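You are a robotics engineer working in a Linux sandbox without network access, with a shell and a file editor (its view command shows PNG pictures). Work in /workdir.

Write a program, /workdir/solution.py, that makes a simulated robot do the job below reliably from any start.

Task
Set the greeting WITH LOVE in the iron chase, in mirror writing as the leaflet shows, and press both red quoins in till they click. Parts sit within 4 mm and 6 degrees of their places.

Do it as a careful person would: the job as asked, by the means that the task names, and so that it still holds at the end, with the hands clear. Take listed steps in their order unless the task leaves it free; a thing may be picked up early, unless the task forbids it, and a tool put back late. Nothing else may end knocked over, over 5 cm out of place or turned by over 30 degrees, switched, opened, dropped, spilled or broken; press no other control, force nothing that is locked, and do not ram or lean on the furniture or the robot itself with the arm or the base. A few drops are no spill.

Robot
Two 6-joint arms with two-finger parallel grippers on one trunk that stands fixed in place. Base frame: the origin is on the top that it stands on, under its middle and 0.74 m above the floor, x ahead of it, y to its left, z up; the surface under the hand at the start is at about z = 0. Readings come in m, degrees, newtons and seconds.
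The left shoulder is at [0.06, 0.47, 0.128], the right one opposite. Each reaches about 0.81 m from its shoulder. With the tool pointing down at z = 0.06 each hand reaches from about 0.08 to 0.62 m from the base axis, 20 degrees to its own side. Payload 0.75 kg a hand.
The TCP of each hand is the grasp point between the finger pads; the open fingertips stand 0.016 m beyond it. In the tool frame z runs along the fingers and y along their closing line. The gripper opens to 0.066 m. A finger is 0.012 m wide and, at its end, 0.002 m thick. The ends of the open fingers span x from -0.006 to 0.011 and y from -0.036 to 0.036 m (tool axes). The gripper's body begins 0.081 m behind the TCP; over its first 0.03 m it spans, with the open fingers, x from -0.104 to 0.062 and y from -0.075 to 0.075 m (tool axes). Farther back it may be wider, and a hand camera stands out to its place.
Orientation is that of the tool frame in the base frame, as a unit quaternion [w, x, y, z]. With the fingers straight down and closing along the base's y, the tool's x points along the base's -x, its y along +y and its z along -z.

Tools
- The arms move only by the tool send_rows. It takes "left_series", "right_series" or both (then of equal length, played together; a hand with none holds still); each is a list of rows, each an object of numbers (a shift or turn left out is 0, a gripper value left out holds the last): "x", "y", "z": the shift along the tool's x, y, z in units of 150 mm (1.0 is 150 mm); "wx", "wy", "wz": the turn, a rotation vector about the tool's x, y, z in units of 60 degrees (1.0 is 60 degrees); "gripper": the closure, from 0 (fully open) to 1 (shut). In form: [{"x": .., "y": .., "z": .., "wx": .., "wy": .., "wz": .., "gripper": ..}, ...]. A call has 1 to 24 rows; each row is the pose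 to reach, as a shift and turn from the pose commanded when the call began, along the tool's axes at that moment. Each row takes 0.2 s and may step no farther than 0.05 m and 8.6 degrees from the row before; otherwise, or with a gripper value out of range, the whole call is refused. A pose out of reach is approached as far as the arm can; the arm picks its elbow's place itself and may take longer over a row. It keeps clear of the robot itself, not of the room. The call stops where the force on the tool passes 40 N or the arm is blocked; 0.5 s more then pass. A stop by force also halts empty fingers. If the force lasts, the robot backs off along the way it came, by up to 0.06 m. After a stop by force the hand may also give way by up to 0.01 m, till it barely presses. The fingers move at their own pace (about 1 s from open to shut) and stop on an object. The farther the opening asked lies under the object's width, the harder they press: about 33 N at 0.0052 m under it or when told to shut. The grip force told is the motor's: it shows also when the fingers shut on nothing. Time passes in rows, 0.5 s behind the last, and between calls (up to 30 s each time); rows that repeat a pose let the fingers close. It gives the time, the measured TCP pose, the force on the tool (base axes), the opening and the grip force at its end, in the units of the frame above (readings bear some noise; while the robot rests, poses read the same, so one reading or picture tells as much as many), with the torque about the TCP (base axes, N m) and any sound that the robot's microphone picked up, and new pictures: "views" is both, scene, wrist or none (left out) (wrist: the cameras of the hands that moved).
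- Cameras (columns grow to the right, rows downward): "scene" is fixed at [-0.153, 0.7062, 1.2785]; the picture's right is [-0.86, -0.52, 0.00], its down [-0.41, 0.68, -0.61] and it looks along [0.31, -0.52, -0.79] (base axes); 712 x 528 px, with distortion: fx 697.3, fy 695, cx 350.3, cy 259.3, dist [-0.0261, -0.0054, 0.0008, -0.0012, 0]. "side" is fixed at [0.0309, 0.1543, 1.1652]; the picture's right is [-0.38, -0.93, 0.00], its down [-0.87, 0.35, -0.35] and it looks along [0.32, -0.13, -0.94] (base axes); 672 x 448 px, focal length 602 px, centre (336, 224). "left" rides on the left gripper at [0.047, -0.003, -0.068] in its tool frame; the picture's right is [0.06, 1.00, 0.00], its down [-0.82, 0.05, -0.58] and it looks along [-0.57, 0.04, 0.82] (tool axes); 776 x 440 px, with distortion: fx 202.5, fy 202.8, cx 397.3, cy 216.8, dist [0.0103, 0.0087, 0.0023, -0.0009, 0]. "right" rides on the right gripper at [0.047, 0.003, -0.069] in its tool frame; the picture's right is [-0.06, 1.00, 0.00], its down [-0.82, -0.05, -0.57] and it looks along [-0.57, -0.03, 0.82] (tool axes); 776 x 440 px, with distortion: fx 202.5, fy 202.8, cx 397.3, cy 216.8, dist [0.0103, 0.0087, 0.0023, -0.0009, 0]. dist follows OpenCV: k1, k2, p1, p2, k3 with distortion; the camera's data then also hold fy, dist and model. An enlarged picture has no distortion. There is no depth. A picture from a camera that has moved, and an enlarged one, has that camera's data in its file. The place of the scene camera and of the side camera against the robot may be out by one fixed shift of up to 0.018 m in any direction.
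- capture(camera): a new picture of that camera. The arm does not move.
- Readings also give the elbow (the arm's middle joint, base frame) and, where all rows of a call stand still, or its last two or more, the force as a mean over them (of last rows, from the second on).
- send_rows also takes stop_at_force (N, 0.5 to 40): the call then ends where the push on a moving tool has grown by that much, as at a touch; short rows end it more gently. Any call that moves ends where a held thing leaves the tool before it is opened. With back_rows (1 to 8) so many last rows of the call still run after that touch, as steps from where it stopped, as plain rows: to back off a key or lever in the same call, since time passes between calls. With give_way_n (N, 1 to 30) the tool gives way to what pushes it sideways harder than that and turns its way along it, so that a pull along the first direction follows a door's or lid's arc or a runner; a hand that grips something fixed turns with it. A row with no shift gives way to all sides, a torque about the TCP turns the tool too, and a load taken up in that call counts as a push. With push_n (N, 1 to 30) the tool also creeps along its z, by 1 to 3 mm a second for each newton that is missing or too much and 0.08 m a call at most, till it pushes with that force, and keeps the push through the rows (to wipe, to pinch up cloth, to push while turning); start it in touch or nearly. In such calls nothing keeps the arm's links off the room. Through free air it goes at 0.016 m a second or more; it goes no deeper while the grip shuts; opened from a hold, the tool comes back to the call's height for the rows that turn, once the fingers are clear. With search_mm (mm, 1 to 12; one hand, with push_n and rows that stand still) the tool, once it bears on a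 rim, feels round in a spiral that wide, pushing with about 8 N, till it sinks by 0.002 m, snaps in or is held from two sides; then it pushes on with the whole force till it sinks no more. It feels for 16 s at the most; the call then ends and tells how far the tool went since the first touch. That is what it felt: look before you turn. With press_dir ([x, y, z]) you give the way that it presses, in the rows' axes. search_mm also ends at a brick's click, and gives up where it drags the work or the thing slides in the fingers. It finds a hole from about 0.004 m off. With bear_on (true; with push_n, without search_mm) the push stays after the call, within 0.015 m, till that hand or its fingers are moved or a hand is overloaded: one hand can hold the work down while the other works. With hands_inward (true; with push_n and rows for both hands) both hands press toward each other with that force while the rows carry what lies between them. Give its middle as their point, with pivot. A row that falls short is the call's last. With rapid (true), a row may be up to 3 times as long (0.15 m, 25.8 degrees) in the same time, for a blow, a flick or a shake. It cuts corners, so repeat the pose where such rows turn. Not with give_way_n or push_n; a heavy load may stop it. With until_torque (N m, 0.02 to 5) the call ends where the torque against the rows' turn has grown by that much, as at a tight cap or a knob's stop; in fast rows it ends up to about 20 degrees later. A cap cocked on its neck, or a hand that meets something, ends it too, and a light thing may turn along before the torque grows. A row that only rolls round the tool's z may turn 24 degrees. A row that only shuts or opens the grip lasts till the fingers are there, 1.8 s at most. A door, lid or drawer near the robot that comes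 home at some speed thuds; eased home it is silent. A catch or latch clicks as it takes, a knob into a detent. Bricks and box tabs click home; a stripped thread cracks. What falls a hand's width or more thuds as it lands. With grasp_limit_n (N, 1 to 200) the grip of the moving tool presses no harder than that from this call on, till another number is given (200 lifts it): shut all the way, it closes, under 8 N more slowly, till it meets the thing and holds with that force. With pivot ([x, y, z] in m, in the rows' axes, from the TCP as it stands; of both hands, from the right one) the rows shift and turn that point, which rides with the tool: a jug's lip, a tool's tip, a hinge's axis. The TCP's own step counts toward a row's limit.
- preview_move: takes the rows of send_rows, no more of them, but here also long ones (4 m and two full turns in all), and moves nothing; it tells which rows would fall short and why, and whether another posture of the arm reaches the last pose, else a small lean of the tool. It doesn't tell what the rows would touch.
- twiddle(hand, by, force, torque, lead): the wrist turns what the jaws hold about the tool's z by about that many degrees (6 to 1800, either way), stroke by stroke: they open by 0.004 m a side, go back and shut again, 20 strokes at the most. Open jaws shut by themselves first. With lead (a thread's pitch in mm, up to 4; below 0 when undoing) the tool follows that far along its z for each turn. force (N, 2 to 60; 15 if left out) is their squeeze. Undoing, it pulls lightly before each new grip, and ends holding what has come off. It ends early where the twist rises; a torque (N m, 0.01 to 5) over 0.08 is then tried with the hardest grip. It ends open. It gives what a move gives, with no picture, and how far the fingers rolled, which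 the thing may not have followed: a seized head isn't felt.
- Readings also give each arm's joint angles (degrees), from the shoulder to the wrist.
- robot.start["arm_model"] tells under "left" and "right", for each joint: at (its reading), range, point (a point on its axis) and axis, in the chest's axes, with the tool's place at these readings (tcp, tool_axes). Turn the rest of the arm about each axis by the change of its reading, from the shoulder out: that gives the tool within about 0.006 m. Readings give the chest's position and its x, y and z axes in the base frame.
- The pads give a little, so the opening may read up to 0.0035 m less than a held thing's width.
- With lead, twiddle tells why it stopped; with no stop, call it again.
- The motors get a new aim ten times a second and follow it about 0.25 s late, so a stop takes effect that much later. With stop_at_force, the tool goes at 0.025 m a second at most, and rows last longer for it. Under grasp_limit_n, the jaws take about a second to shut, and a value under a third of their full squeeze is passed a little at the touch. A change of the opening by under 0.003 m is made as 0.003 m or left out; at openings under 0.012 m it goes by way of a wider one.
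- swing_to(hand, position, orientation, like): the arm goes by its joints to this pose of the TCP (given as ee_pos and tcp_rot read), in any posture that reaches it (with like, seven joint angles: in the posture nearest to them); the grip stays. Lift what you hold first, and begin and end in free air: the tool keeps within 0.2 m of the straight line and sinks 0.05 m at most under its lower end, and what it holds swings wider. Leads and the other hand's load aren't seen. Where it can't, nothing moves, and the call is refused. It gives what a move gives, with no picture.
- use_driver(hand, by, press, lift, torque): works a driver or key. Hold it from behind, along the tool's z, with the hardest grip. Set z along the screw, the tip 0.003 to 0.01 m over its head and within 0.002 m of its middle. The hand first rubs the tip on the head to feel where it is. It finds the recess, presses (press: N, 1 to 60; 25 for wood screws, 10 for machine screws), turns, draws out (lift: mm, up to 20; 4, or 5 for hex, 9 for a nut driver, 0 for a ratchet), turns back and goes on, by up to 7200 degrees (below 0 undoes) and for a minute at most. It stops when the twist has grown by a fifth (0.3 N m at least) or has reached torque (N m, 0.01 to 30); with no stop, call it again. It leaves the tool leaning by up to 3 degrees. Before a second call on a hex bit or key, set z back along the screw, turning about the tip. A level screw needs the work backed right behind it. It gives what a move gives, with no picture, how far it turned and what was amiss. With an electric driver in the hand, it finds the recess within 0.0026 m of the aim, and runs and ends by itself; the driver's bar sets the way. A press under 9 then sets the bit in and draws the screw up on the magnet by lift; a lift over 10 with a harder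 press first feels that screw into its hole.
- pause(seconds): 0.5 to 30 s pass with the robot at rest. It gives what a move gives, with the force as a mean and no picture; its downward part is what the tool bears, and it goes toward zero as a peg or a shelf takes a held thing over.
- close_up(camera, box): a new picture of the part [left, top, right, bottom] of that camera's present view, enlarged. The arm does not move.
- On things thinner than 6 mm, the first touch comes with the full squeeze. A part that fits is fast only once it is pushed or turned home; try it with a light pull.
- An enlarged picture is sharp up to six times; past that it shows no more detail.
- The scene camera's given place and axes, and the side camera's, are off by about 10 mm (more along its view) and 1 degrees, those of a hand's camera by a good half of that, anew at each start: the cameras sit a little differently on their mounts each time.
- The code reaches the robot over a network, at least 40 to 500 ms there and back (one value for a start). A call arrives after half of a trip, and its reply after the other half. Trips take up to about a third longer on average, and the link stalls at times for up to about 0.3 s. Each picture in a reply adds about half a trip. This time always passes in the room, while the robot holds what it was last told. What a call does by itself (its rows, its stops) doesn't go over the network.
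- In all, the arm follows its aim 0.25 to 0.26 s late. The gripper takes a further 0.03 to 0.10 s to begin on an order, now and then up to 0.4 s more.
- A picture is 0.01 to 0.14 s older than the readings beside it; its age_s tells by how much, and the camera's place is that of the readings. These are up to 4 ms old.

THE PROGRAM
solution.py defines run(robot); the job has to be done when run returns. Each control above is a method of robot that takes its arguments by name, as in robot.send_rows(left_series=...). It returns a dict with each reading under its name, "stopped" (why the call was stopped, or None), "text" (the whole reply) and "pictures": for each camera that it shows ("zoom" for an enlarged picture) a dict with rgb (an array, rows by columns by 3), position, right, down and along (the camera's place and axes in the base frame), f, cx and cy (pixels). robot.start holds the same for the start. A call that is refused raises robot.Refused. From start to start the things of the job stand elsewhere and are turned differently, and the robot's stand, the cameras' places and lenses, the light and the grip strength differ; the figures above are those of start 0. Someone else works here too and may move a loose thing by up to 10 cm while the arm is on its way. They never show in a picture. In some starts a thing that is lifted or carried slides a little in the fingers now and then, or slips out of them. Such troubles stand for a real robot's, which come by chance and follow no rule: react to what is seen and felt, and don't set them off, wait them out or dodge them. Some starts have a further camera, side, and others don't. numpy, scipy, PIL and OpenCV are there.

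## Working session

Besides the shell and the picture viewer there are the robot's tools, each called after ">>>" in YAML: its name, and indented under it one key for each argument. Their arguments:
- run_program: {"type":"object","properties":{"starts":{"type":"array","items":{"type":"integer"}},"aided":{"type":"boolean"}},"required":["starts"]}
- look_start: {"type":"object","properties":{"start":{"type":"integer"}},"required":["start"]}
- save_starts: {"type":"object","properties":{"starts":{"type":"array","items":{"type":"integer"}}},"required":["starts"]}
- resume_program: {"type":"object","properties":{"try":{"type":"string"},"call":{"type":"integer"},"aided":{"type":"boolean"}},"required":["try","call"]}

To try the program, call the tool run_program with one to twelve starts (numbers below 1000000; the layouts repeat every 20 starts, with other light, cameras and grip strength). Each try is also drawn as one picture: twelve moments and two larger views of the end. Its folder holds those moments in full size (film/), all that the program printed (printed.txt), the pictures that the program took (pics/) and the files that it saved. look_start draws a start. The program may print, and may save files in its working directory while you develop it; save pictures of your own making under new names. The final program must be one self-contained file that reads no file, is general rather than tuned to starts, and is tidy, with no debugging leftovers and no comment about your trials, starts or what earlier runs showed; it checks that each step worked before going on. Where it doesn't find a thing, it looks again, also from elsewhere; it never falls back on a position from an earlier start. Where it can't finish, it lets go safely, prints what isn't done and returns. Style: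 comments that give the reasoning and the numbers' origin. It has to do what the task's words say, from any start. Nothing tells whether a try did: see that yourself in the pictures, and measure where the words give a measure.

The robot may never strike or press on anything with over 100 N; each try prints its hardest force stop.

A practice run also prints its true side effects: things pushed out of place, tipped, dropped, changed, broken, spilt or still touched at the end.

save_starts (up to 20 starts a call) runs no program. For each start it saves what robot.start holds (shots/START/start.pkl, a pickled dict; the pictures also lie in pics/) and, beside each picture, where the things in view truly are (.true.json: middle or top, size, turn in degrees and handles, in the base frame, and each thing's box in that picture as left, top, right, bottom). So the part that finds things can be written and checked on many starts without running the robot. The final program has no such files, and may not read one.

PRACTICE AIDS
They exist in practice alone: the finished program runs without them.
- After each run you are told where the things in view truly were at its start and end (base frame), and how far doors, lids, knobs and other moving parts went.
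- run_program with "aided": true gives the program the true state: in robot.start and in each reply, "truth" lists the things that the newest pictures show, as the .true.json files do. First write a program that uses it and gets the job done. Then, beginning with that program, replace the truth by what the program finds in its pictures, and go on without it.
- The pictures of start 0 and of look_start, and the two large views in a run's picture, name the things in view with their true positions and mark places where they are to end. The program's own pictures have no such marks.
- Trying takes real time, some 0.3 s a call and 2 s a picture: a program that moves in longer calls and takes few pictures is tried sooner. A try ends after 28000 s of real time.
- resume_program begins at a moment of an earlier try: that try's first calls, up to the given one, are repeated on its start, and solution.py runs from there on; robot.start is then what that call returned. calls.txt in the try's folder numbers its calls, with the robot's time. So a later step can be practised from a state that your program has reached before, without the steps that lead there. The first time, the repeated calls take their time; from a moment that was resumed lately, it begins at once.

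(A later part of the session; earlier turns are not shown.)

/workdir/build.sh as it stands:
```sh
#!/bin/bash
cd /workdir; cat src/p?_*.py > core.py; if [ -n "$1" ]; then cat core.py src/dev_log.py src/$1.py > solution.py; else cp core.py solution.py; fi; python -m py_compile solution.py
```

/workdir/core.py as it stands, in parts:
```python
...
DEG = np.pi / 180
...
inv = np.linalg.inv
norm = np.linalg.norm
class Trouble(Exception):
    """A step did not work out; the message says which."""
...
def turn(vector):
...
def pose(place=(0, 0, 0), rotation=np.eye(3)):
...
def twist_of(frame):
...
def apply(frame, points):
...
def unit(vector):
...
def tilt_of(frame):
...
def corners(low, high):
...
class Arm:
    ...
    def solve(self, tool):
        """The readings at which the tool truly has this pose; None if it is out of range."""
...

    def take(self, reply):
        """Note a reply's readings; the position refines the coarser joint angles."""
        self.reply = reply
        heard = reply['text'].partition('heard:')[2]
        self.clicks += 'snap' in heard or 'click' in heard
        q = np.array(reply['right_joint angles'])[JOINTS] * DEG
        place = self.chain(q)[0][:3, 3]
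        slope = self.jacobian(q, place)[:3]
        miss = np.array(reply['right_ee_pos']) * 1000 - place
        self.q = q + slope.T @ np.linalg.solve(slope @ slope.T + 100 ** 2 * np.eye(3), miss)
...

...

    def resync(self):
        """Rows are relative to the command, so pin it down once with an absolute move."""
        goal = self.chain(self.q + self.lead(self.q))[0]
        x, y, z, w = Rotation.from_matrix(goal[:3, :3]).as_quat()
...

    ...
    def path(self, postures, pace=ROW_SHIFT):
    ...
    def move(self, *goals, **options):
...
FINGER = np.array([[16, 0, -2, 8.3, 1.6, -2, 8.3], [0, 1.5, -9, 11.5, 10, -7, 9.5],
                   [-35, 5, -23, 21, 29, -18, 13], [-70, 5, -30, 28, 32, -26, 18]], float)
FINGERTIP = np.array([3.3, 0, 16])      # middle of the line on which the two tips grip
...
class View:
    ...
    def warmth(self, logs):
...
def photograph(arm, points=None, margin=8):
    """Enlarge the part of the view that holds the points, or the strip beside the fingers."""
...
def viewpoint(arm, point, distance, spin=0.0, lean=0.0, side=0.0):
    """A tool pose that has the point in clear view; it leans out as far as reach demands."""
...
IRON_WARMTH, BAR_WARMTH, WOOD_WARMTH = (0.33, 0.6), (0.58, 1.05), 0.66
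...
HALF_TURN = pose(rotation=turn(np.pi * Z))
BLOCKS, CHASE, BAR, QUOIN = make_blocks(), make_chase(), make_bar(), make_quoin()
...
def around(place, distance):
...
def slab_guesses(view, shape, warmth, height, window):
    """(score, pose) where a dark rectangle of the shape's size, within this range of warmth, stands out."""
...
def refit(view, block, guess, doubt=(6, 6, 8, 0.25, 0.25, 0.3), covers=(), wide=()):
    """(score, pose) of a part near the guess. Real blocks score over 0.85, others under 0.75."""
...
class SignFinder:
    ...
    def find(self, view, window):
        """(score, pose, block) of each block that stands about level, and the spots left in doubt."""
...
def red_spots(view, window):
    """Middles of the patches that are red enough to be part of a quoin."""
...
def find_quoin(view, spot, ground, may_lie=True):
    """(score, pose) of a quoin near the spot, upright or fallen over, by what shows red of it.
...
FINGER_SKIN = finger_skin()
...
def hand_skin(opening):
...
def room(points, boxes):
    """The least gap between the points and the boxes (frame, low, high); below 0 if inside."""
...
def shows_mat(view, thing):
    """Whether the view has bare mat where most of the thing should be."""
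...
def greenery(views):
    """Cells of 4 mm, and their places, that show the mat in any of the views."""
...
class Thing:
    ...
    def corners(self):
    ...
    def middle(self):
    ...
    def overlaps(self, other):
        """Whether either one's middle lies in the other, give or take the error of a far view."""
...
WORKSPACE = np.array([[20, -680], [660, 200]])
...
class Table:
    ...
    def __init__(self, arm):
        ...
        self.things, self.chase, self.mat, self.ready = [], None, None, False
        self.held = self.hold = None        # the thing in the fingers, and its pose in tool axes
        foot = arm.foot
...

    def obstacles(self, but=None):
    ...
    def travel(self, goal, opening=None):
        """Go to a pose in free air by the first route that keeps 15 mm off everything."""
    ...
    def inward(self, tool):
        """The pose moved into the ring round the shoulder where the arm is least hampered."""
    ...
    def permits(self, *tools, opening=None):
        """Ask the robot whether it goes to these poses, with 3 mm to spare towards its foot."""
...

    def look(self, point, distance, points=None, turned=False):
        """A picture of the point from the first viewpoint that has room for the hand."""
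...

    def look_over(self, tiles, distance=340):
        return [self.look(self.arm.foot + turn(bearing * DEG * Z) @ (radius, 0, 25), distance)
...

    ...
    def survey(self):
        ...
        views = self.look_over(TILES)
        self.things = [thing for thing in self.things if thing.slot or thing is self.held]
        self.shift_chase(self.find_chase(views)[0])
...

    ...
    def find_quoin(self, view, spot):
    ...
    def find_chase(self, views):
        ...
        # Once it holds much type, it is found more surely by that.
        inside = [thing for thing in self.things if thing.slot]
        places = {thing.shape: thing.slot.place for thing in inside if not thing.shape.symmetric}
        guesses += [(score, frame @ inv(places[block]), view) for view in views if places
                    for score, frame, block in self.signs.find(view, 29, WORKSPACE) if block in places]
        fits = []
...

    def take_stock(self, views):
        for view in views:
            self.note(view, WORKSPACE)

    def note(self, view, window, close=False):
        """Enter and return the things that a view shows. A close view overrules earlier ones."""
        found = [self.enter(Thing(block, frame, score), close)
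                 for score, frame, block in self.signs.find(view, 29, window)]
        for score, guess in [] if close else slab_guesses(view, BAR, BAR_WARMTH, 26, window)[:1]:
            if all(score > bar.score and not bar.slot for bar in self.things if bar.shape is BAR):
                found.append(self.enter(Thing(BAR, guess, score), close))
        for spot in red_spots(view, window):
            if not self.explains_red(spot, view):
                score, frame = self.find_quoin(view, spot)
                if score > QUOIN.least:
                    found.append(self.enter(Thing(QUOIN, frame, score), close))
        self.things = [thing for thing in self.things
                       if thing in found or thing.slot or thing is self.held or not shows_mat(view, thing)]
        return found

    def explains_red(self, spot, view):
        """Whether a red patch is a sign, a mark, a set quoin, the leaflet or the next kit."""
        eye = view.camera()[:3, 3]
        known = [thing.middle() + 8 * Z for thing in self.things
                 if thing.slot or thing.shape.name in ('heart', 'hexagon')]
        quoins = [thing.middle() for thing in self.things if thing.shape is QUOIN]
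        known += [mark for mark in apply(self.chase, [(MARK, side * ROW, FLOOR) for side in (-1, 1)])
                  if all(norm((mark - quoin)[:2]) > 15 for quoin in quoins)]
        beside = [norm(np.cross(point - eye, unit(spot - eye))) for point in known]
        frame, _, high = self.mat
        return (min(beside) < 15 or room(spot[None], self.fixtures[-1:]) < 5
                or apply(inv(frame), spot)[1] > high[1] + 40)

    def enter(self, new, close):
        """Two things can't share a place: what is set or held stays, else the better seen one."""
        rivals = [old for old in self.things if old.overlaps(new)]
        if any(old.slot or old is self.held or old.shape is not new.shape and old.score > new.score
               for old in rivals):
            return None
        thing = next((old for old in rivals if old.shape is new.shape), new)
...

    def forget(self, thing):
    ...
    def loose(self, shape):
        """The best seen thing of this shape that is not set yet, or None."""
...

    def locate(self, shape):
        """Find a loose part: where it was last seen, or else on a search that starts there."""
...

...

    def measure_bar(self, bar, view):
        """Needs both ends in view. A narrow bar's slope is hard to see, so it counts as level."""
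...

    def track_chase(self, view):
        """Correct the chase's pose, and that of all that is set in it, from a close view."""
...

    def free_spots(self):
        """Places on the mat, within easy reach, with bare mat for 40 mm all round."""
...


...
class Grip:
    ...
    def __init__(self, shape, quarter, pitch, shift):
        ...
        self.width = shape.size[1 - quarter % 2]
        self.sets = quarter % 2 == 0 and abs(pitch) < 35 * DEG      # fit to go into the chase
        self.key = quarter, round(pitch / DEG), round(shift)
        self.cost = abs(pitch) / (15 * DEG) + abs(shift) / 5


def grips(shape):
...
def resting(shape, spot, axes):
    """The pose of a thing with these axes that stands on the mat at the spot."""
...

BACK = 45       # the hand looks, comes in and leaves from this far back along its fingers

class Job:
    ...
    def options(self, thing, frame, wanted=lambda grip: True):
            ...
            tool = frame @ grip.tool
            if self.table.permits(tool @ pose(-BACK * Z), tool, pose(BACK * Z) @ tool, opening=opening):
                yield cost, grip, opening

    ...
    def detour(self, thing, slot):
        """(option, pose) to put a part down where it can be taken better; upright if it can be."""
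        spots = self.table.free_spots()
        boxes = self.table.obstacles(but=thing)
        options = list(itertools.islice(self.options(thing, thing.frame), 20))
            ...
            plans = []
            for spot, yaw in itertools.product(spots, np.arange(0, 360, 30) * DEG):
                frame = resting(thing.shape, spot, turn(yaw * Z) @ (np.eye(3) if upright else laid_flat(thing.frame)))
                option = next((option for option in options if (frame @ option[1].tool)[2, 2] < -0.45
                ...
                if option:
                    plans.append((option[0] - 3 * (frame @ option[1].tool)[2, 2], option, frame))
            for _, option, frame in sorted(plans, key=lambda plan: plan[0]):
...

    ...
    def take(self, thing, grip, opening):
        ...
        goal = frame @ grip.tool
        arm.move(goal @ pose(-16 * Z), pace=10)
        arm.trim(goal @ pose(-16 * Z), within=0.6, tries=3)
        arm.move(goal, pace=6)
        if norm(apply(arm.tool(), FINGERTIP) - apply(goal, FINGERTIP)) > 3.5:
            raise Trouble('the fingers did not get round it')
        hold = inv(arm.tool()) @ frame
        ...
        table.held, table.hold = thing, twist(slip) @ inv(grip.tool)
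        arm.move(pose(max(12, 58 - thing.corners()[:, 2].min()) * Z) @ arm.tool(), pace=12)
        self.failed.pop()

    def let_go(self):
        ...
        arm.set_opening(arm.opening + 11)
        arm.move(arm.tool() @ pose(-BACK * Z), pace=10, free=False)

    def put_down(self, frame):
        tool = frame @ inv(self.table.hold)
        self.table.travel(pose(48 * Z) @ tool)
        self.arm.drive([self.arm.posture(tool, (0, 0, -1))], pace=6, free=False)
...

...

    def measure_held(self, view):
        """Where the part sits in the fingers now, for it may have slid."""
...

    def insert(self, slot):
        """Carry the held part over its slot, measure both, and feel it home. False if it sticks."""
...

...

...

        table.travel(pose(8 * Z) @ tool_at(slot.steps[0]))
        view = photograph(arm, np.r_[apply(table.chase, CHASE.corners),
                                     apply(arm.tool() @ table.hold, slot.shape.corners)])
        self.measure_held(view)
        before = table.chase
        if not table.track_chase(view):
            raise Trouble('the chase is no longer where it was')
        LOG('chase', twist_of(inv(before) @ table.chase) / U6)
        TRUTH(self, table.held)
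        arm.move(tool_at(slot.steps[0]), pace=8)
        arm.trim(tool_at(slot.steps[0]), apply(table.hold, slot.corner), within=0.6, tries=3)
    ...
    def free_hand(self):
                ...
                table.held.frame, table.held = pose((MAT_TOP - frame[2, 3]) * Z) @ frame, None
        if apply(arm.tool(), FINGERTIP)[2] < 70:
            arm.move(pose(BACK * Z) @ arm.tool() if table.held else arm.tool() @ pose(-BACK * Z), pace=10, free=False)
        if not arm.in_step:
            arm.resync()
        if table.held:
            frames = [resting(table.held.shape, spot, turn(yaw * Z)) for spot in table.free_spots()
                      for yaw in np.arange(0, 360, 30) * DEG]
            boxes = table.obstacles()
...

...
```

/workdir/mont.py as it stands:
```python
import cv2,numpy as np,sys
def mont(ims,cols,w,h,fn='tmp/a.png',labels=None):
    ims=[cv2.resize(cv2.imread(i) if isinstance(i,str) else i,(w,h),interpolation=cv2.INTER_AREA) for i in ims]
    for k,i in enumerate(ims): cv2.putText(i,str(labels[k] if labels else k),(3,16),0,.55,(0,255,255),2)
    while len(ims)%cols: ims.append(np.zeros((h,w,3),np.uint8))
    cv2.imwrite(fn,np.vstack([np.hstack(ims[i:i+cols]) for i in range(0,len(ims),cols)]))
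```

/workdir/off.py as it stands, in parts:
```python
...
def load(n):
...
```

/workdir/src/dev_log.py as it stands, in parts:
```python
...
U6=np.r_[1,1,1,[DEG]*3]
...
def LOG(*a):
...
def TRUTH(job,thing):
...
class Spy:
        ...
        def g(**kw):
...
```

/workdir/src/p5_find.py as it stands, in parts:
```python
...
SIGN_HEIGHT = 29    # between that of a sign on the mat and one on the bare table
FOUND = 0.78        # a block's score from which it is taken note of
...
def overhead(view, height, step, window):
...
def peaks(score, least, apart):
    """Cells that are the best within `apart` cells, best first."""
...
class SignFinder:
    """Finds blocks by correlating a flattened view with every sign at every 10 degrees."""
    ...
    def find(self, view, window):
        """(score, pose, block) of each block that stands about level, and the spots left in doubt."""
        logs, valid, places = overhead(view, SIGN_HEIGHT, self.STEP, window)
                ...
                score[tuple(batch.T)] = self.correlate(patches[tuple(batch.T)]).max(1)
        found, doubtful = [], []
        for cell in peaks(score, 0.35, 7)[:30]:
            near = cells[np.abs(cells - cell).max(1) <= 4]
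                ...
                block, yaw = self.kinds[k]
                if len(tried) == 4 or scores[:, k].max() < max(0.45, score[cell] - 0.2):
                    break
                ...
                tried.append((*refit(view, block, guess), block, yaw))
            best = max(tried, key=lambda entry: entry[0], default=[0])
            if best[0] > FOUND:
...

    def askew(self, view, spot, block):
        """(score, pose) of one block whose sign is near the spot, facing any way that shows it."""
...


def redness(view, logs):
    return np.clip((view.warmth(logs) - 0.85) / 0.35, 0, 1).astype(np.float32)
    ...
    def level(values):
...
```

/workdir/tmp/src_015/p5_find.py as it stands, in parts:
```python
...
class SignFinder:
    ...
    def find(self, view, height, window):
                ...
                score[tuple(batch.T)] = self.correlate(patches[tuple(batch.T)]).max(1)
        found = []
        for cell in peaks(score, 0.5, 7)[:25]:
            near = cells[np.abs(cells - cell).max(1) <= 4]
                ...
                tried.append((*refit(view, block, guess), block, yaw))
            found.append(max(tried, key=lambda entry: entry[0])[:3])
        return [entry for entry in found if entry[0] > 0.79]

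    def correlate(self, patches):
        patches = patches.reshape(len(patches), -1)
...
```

View /workdir/tmp/a.png

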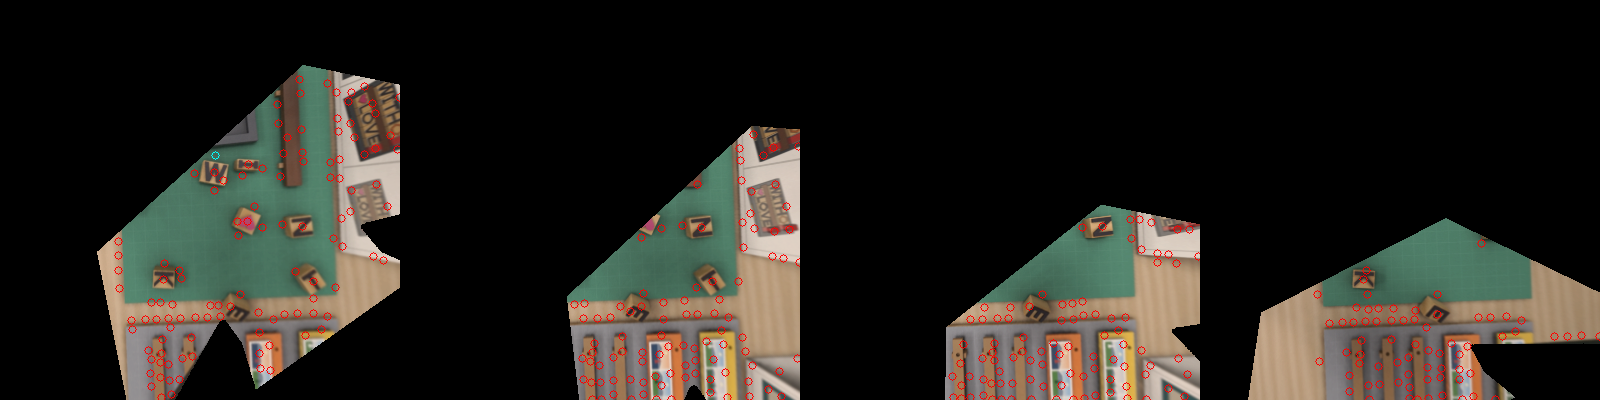

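```bash
cd /workdir && python - <<'E'
def sub(fn,a,b,n=1):
    s=open(fn).read(); assert s.count(a)==n,(fn,a,s.count(a)); open(fn,'w').write(s.replace(a,b))
def cut(fn,a,b,new):
    s=open(fn).read(); i=s.index(a); j=s.index(b,i); open(fn,'w').write(s[:i]+new+s[j:])
f='src/p5_find.py'
sub(f,"stands about level, and the spots left in doubt.","stands about level.")
sub(f,"""        found, doubtful = [], []
        for cell in peaks(score, 0.35, 7)[:30]:""","""        found = []
        for cell in peaks(score, 0.5, 7)[:25]:""")
sub(f,"max(0.45, score[cell] - 0.2)","score[cell] - 0.2")
cut(f,"            best = max(tried, key","    def askew","""            found.append(max(tried, key=lambda entry: entry[0])[:3])
        return [entry for entry in found if entry[0] > FOUND]

""")
sub(f,"def redness(view",'''def ink_spots(view, window):
    """Places that may be a sign, however it is turned: thin dark strokes, or red, next to wood."""
    logs, valid, places = overhead(view, SIGN_HEIGHT, 1.6, window)
    warm = view.warmth(logs)
    strokes = cv2.morphologyEx(logs[..., 0], cv2.MORPH_BLACKHAT, np.ones((9, 9), np.uint8)) > 0.3
    ink = cv2.GaussianBlur(np.float32((strokes & (warm > 0.35) | (warm > 0.9)) & valid), (0, 0), 5)
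    wood = cv2.blur(np.float32((np.abs(warm - WOOD_WARMTH) < 0.13) & ~strokes), (19, 19))
    return [places[cell] for cell in peaks(ink * (wood > 0.15), 0.12, 9)]


def redness(view''')
E
./build.sh; cat > t15.py <<'E'
from off import *
arm,V,D=load('runs/019_start0'); C=D['chase']; S=SignFinder()
ims=[]
for n in (13,17,533,545,557,561,5,9):
    v=V[n]; logs,valid,places=overhead(v,29,1.6,WORKSPACE)
    P=ink_spots(v,WORKSPACE); im=np.uint8(np.clip(np.exp(logs)-4,0,255))[:,:,::-1].copy()*valid[...,None]
    print(n,len(P),[(p.round(),round(float(S.askew(v,p,BLOCKS['E'])[0]),2)) for p in P if norm(p[:2]-(402,62))<35])
    for p in P: cv2.circle(im,tuple(((p[:2]-WORKSPACE[0])/1.6).astype(int)),4,(0,0,255),1)
    ims.append(im[100:])
cv2.imwrite('tmp/a.png',np.vstack([np.hstack(ims[:4]),np.hstack(ims[4:])]))
E
python t15.py
```

```text
13 24 [(array([401.,  59.,  29.]), 0.93)]
17 21 [(array([401.,  61.,  29.]), 0.95)]
533 20 [(array([402.,  62.,  29.]), 0.94)]
545 14 [(array([402.,  61.,  29.]), 0.96)]
557 10 []
561 16 [(array([401.,  59.,  29.]), 0.94)]
5 7 []
9 21 []
```

View /workdir/tmp/a.png

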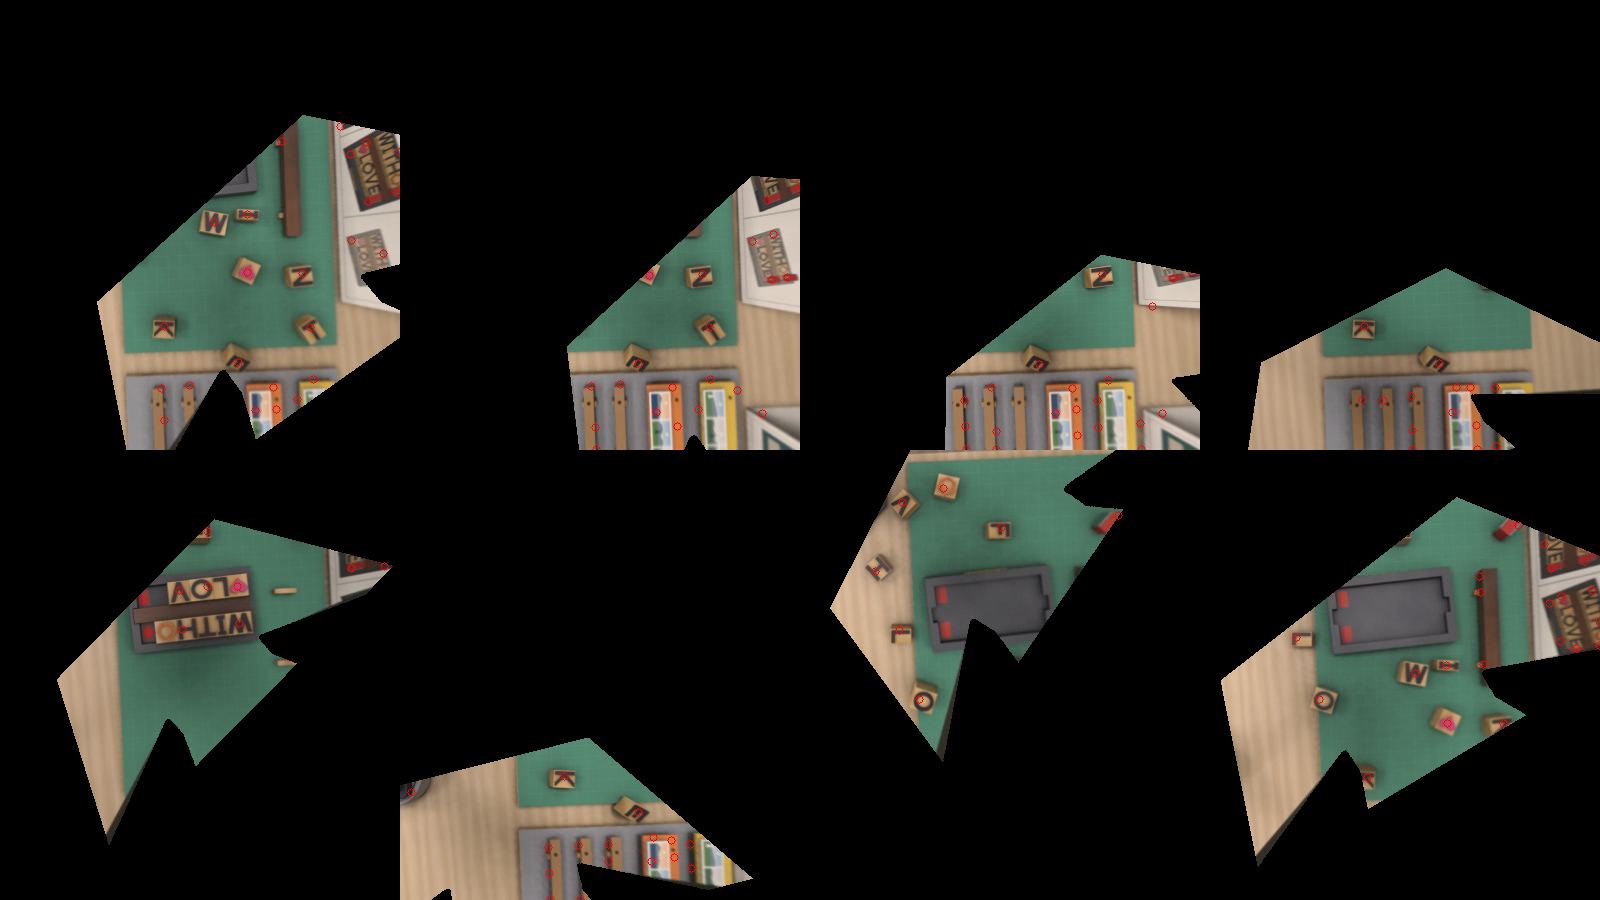

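```bash
cd /workdir && python - <<'E'
def sub(fn,a,b,n=1):
    s=open(fn).read(); assert s.count(a)==n,(fn,a,s.count(a)); open(fn,'w').write(s.replace(a,b))
def cut(fn,a,b,new):
    s=open(fn).read(); i=s.index(a); j=s.index(b,i); open(fn,'w').write(s[:i]+new+s[j:])
f='src/p6_table.py'
sub(f,"self.signs.find(view, 29, WORKSPACE)","self.signs.find(view, WORKSPACE)")
cut(f,"    def look(self","    def look_over",'''    def lifted(self, tool, height):
        """The pose raised by the height; near the ends of the reach, at a slant towards its middle."""
        easier = unit((self.inward(tool) - tool)[:3, 3])
        goals = [pose(height * (Z + slant * easier)) @ tool for slant in (0, 0.3, 0.6, 1)]
        return next((goal for goal in goals if self.arm.solve(goal) is not None and self.permits(goal)), goals[-1])

    def look(self, point, distance, points=None, turned=False, facing=Z):
        """A picture of the point, from about the way it is facing, where the hand has room."""
        boxes = self.obstacles()
        out, left, up = facing @ turn(np.arctan2(*(point - self.arm.foot)[1::-1]) * Z)
        spins = (0, 60, -60, 120, -120, 165)
        for lean, spin in itertools.product((0, -20, 20), spins[::-1] if turned else spins):
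            tool = viewpoint(self.arm, point, distance, spin * DEG, lean * DEG - np.arctan2(out, up), -np.arcsin(left))
            if tool is not None and room(apply(tool, hand_skin(66)), boxes) > 25 and self.permits(tool):
                self.travel(tool, 66)
                return photograph(self.arm, points)
        raise Trouble('no place to look from')

''')
cut(f,"    def take_stock(self","    def explains_red",'''    def take_stock(self, views):
        """Note all that the views show, then search them harder for the blocks still missing."""
        self.green = greenery(views)
        for view in views:
            self.note(view, WORKSPACE)
        for view in views:
            missing = [block for block in BLOCKS.values() if all(thing.shape is not block for thing in self.things)]
            self.enter_all(self.seek(view, WORKSPACE, missing), False)

    def seek(self, view, window, shapes):
        """The blocks among these shapes that the view shows, even if tilted or fallen over."""
        blocks = [shape for shape in shapes if isinstance(shape, Block)]
        spots = [spot for spot in ink_spots(view, window) if not self.foreign(spot)] if blocks else []
        fits = [(block, *self.signs.askew(view, spot, block)) for spot in spots for block in blocks]
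        # So many attitudes are tried that chance likenesses score a little higher.
        return [Thing(block, frame, score) for block, score, frame in fits if score > FOUND + 0.05]

    def note(self, view, window, wanted=(), close=False):
        """Enter and return the things that a view shows. A close view overrules earlier ones."""
        seen = [Thing(block, frame, score) for score, frame, block in self.signs.find(view, window)]
        seen += self.seek(view, window, wanted)
        for score, guess in [] if close else slab_guesses(view, BAR, BAR_WARMTH, 26, window)[:1]:
            if all(score > bar.score and not bar.slot for bar in self.things if bar.shape is BAR):
                seen.append(Thing(BAR, guess, score))
        found = self.enter_all(seen, close)
        fits = [self.find_quoin(view, spot) for spot in red_spots(view, window)
                if not self.foreign(spot) and not self.explains_red(spot, view)]
        found += self.enter_all([Thing(QUOIN, frame, score) for score, frame in fits if score > QUOIN.least], close)
        self.things = [thing for thing in self.things if thing in found or thing.slot or not shows_mat(view, thing)]
        return found

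    def foreign(self, spot):
        """Whether a spot belongs to the leaflet, or to the other kit to the left of the mat."""
        frame, _, high = self.mat
        return room(spot[None], self.fixtures[-1:]) < 5 or apply(inv(frame), spot)[1] > high[1] + 45

''')
cut(f,"        frame, _, high = self.mat\n        return (min(beside)","    def enter(self",'''        return min(beside, default=np.inf) < 15

    def enter_all(self, seen, close):
        """Enter what one view shows; where its findings overlap, only the best of them."""
        best = [new for new in seen if not any(other.score > new.score and other.overlaps(new) for other in seen)]
        return [self.enter(new, close) for new in sorted(best, key=lambda new: new.score)]

''')
sub(f,'"""Whether a red patch is a sign, a mark, a set quoin, the leaflet or the next kit."""','"""Whether a red patch is a sign, a mark or a set quoin."""')
sub(f,"""        if any(old.slot or old is self.held or old.shape is not new.shape and old.score > new.score
               for old in rivals):
            return None""","""        if any(old.slot or old.shape is not new.shape and old.score > new.score for old in rivals):
            return None""")
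sub(f,"what is set or held stays","what is set stays")
sub(f,"if thing.slot or thing is self.held]","if thing.slot]")
cut(f,"    def locate(self","    def measure_bar",'''    def search_plan(self, last):
        """(spot, facing) to look at: from all sides where a part was last, then everywhere."""
        frame, low, high = self.mat
        spots = [apply(frame, (x, y, 25)) for x in np.linspace(low[0] - 50, high[0] - 20, 4)
                 for y in np.linspace(low[1] + 10, high[1], 5)]
        if last is None:
            return [(spot, Z) for spot in spots]
        last = last * (1, 1, 0) + 25 * Z
        sides = [turn(k * 90 * DEG * Z) @ unit(Z - X) for k in range(4)]
        return ([(last, facing) for facing in [Z] + sides]
                + [(spot, Z) for spot in sorted(spots, key=lambda spot: norm(spot - last))])

    def locate(self, shape):
        """Find a loose part: where it was last seen, or else on a search that starts there."""
        plan, refuted = None, []
        while True:
            thing = self.loose(shape)
            if thing:
                place = thing.middle()
                if sum(norm(place - other) < 25 for other in refuted) < 3 and self.inspect(thing):
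                    return thing
                self.forget(thing)
                refuted.append(place)
                self.last_seen[shape] = refuted[0]
                continue
            if plan is None:
                plan = self.search_plan(self.last_seen.get(shape))
            if not plan:
                raise Trouble('it is not found')
            spot, facing = plan.pop(0)
            try:
                self.note(self.look(spot, 260, facing=facing), WORKSPACE, [shape])
            except Trouble:
                self.arm.keep_in_step()

    def inspect(self, thing):
        """Measure a thing and its neighbours from close by. False if it is not there."""
        for turned in (False, True):
            point = thing.middle()
            near = np.r_[thing.corners(), point + corners((-55, -55, 0), (55, 55, 0))]
            steep = isinstance(thing.shape, Block) and tilt_of(thing.frame) > 30 * DEG
            view = self.look(point, 250 if thing.shape is BAR else 185, near, turned,
                             unit(Z + thing.frame[:3, 2]) if steep else Z)
            found = self.note(view, around(point, 110), [thing.shape], close=True)
            LOG('inspect', thing.shape.name, point, thing in found, thing.score, round(tilt_of(thing.frame) / DEG))
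            if thing not in self.things:
                return False
            if self.measure_bar(thing, view) if thing.shape is BAR else thing in found:
                return True
        return False

''')
s=open(f).read(); i=s.index("    def free_spots(self")
open(f,'w').write(s[:i]+'''    def free_spots(self, near):
        """Places within easy reach that showed 35 mm of bare mat all round, the nearest first."""
        green, places = self.green
        green = cv2.medianBlur(green, 3)
        for corners_now in [thing.corners() for thing in self.things if thing is not self.held] \\
                + [apply(self.chase, CHASE.corners)]:
            cv2.fillConvexPoly(green, cv2.convexHull(np.int32((corners_now[:, :2] - WORKSPACE[0]) / 4)), 0)
        radius = norm(places[..., :2] - self.arm.foot[:2], axis=2)
        bare = cv2.distanceTransform(green, cv2.DIST_L2, 5) * 4
        bare[(radius < 230) | (radius > 520)] = 0
        # A short carry counts as well as room: 10 mm of way are worth 1 mm of room, up to 50.
        way = norm(places - near, axis=2) + norm(places - self.chase[:3, 3], axis=2)
        merit = np.float32((bare > 34) * (np.minimum(bare, 50) + 200 - way / 10))
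        return [places[cell] for cell in peaks(merit, 0, 10)[:4]]


''')
sub(f,"""        self.held = self.hold = None""","""        self.green, self.last_seen = None, {}       # the map of bare mat; where lost parts were
        self.held = self.hold = None""")
f='src/p2_arm.py'
sub(f,'''    def resync(self):
        """Rows are relative to the command, so pin it down once with an absolute move."""
''','''    def keep_in_step(self):
        """Rows are relative to the command, so where that is unknown, pin it down by an absolute move."""
        if self.in_step:
            return
''')
f='src/p7_job.py'
sub(f,"""        if not arm.in_step:
            arm.resync()
""","""        arm.keep_in_step()
""")
sub(f,"""        self.sets = quarter % 2 == 0 and abs(pitch) < 35 * DEG      # fit to go into the chase
""","""        # To go into the chase, the fingers must not stick out towards the block before.
        finger = apply(self.tool, [(x, 0, z) for z in np.linspace(16, 0, 17)
                                   for x in np.interp(z, (0, 16), FINGER[1::-1, 2]) + np.array([0, 20.5 - 0.64 * z])])
        self.sets = (quarter % 2 == 0 and abs(pitch) < 35 * DEG
                     and finger[finger[:, 2] < 21, 0].max() < shape.high[0] + 1)
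""")
sub(f,"""        finger = apply(self.tool, [(x, 0, z) for z in np.linspace(16, 0, 17)
                                   for x in np.interp(z, (0, 16), FINGER[1::-1, 2]) + np.array([0, 20.5 - 0.64 * z])])
""","""        finger = apply(self.tool, FINGER_SKIN)
""")
sub(f,"""            if self.table.permits(tool @ pose(-BACK * Z), tool, pose(BACK * Z) @ tool, opening=opening):""","""            if self.table.permits(tool @ pose(-BACK * Z), tool, opening=opening):""")
sub(f,"""        spots = self.table.free_spots()
""","""        self.table.green = greenery(self.table.look_over([(360, 60), (360, 12)]))
        spots = self.table.free_spots(thing.middle())
""")
sub(f,"""            for spot, yaw in itertools.product(spots, np.arange(0, 360, 30) * DEG):
                frame = resting(thing.shape, spot, turn(yaw * Z) @ (np.eye(3)""","""            for (rank, spot), yaw in itertools.product(enumerate(spots), np.arange(0, 360, 30) * DEG):
                frame = resting(thing.shape, spot, turn(yaw * Z) @ (np.eye(3)""")
sub(f,"plans.append((option[0] - 3 * (frame @ option[1].tool)[2, 2], option, frame))",
"""swing = abs(self.arm.solve(frame @ option[1].tool)[5] - self.arm.solve(thing.frame @ option[1].tool)[5])
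                    plans.append((option[0] + rank / 2 + swing / 3, option, frame))""")
cut(f,"    def take(self","        arm.move(goal @ pose(-16 * Z), pace=10)",'''    def aim(self, thing, grip, opening):
        """Bring the hand just above its grip, and correct that by what it sees from there."""
        table = self.table
        for _ in range(3):
            table.travel(thing.frame @ grip.tool @ pose(-BACK * Z), opening)
            view = photograph(self.arm, thing.corners(), 14)
            if thing.shape is QUOIN:
                score, frame = table.find_quoin(view, thing.middle())
                frame = quoin_like(frame, thing.frame) if score else thing.frame
            else:
                # From here only one end of the bar shows, which tells little of its length or slope.
                doubt = (0.5, 4, 3, 0.02, 0.002, 0.05) if thing.shape is BAR else (5, 5, 5, 0.15, 0.15, 0.15)
                score, frame = refit(view, thing.shape, thing.frame, doubt, wide=(5,))
            change = twist_of(inv(thing.frame) @ frame)
            LOG('take', thing.shape.name, grip.key, opening, score, change / U6)
            if score < thing.shape.least or norm(change[:3]) > 12 or norm(change[3:]) > 20 * DEG:
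                break
            thing.frame = frame
            if norm(change[:3]) < 4 and norm(change[3:]) < 5 * DEG:
                return frame @ grip.tool
        raise Trouble('it is no longer as it was seen')

    def take(self, thing, grip, opening):
        """Grip a part and lift it just clear of the other things."""
        arm, table = self.arm, self.table
        self.failed.append(grip.key)
        goal = self.aim(thing, grip, opening)
        frame = self.taken_from = thing.frame
        TRUTH(self, thing)
''')
sub(f,"""        if norm(apply(arm.tool(), FINGERTIP) - apply(goal, FINGERTIP)) > 3.5:
            raise""","""        LOG('down', apply(inv(goal) @ arm.tool(), FINGERTIP) - FINGERTIP, arm.reply['right_force'])
        if norm(apply(arm.tool(), FINGERTIP) - apply(goal, FINGERTIP)) > 3.5:
            raise""")
sub(f,"arm.move(pose(max(12, 58 - thing.corners()[:, 2].min()) * Z) @ arm.tool(), pace=12)","arm.move(table.lifted(arm.tool(), max(12, 58 - thing.corners()[:, 2].min())), pace=12)")
sub(f,"""        arm.move(arm.tool() @ pose(-BACK * Z), pace=10, free=False)

    def put_down""","""        self.back_off()

    def back_off(self):
        \"\"\"Draw empty fingers back along themselves if the arm can; else go up.\"\"\"
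        goal = self.arm.tool() @ pose(-BACK * Z)
        if self.table.held or self.arm.solve(goal) is None or not self.table.permits(goal):
            goal = self.table.lifted(self.arm.tool(), BACK)
        self.arm.move(goal, pace=10, free=False)

    def put_down""")
sub(f,"self.table.travel(pose(48 * Z) @ tool)","self.table.travel(self.table.lifted(tool, 48))")
cut(f,"    def measure_held","    def insert",'''    def measure_held(self):
        """Where the part sits in the fingers now, for it may have slid or swung between the pads."""
        table = self.table
        shape, expected = table.held.shape, self.arm.tool() @ table.hold
        view = photograph(self.arm, apply(expected, shape.corners), 16)
        doubt = {BAR: (1, 0.8, 3, 0.03, 0.01, 0.02),
                 QUOIN: (2, 0.8, 4, 0.02, 0.02, 0.02)}.get(shape, (3, 0.8, 4, 0.04, 0.1, 0.04))
        score, frame = max((refit(view, shape, expected @ pose(slide), doubt)
                            for slide in (0 * Z, -4 * Z, -8 * Z, 5 * X, -5 * X)), key=lambda entry: entry[0])
        LOG('held', score, twist_of(inv(expected) @ frame) / U6)
        if score < shape.least:
            raise Trouble('it is not seen in the fingers')
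        table.hold = inv(self.arm.tool()) @ frame

''')
sub(f,"""        view = photograph(arm, np.r_[apply(table.chase, CHASE.corners),
                                     apply(arm.tool() @ table.hold, slot.shape.corners)])
        self.measure_held(view)
        before = table.chase
        if not table.track_chase(view):
            raise Trouble('the chase is no longer where it was')
        LOG('chase', twist_of(inv(before) @ table.chase) / U6)
""","""        before = table.chase
        if not table.track_chase(photograph(arm, apply(table.chase, CHASE.corners))):
            raise Trouble('the chase is no longer where it was')
        LOG('chase', twist_of(inv(before) @ table.chase) / U6)
        self.measure_held()
""")
cut(f,"        if apply(arm.tool(), FINGERTIP)[2] < 70:","        arm.keep_in_step()","""        lowest = apply(arm.tool() @ table.hold, table.held.shape.corners) if table.held else [apply(arm.tool(), FINGERTIP)]
        if np.min(lowest, 0)[2] < 45:
            self.back_off()
""")
sub(f,"for spot in table.free_spots()\n","for spot in table.free_spots(arm.tool()[:3, 3])\n")
sub(f,"""BACK = 45 ""","""def quoin_like(frame, other):
    \"\"\"Of the two poses that a quoin may be given, the one nearer to the other pose.\"\"\"
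    return min((frame, frame @ HALF_TURN), key=lambda choice: norm(twist_of(inv(other) @ choice)[3:]))


BACK = 45 """)
E
./build.sh dev_a; python - <<'E'
import sys; sys.path.insert(0,'/workdir')
from core import *
for n in ('I','L','V'):
    print(n,[g.key for g in grips(BLOCKS[n]) if g.sets])
print([g.key for g in grips(QUOIN) if g.sets]); print(len([g.key for g in grips(BAR) if g.sets]))
E
```

```text
I [(0, -30, 0), (0, -30, -1), (0, -30, 1), (0, -15, 0), (0, -15, -1), (0, -15, 1), (0, 0, 0), (0, 0, -1), (0, 0, 1), (0, 15, -1), (2, -15, 0), (2, -15, -1), (2, -15, 1), (2, 0, 0), (2, 0, -1), (2, 0, 1), (2, 15, 0), (2, 15, -1), (2, 15, 1), (2, 30, 0), (2, 30, -1), (2, 30, 1)]
L [(0, -30, 0), (0, -30, -5), (0, -30, 5), (0, -15, 0), (0, -15, -5), (0, -15, 5), (0, 0, 0), (0, 0, -5), (0, 0, 5), (0, 15, 0), (0, 15, -5), (0, 30, 0), (0, 30, -5), (2, -30, 0), (2, -30, 5), (2, -15, 0), (2, -15, -5), (2, -15, 5), (2, 0, 0), (2, 0, -5), (2, 0, 5), (2, 15, 0), (2, 15, -5), (2, 15, 5), (2, 30, 0), (2, 30, -5), (2, 30, 5)]
V [(0, -30, 0), (0, -30, -10), (0, -30, 10), (0, -15, 0), (0, -15, -10), (0, -15, 10), (0, 0, 0), (0, 0, -10), (0, 0, 10), (0, 15, 0), (0, 15, -10), (0, 30, 0), (0, 30, -10), (2, -30, 0), (2, -30, 10), (2, -15, 0), (2, -15, -10), (2, -15, 10), (2, 0, 0), (2, 0, -10), (2, 0, 10), (2, 15, 0), (2, 15, -10), (2, 15, 10), (2, 30, 0), (2, 30, -10), (2, 30, 10)]
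[(0, -30, 0), (0, -30, -4), (0, -30, 4), (0, -15, 0), (0, -15, -4), (0, -15, 4), (0, 0, 0), (0, 0, -4), (0, 0, 4), (0, 15, 0), (0, 15, -4), (0, 30, -4), (2, -30, 0), (2, -30, 4), (2, -15, 0), (2, -15, -4), (2, -15, 4), (2, 0, 0), (2, 0, -4), (2, 0, 4), (2, 15, 0), (2, 15, -4), (2, 15, 4), (2, 30, 0), (2, 30, -4), (2, 30, 4)]
30
```

```bash
cd /workdir && ls && ls src && wc -l src/* solution.py && cat build.sh
```

```text
__pycache__
build.sh
core.py
exp2.py
exp_base.py
fit1.py
fit2.py
fit3.py
g1.py
g2.py
id1.py
id2.py
lab.py
mont.py
off.py
pics
plot.py
ref.py
runs
shots
show.py
solution.py
src
start0
summ.py
t1.py
t10.py
t11.py
t12.py
t13.py
t14.py
t15.py
t2.py
t3.py
t4.py
t5.py
t6.py
t7.py
t8.py
t9.py
tmp
dev_a.py
dev_data.py
dev_log.py
dev_map.py
p1_geo.py
p2_arm.py
p3_view.py
p4_shapes.py
p5_find.py
p6_table.py
p7_job.py
     6 src/dev_a.py
    32 src/dev_data.py
    38 src/dev_log.py
    17 src/dev_map.py
    78 src/p1_geo.py
   261 src/p2_arm.py
    84 src/p3_view.py
   140 src/p4_shapes.py
   327 src/p5_find.py
   468 src/p6_table.py
   479 src/p7_job.py
  1881 solution.py
  3811 total
#!/bin/bash
cd /workdir; cat src/p?_*.py > core.py; if [ -n "$1" ]; then cat core.py src/dev_log.py src/$1.py > solution.py; else cp core.py solution.py; fi; python -m py_compile solution.py
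```

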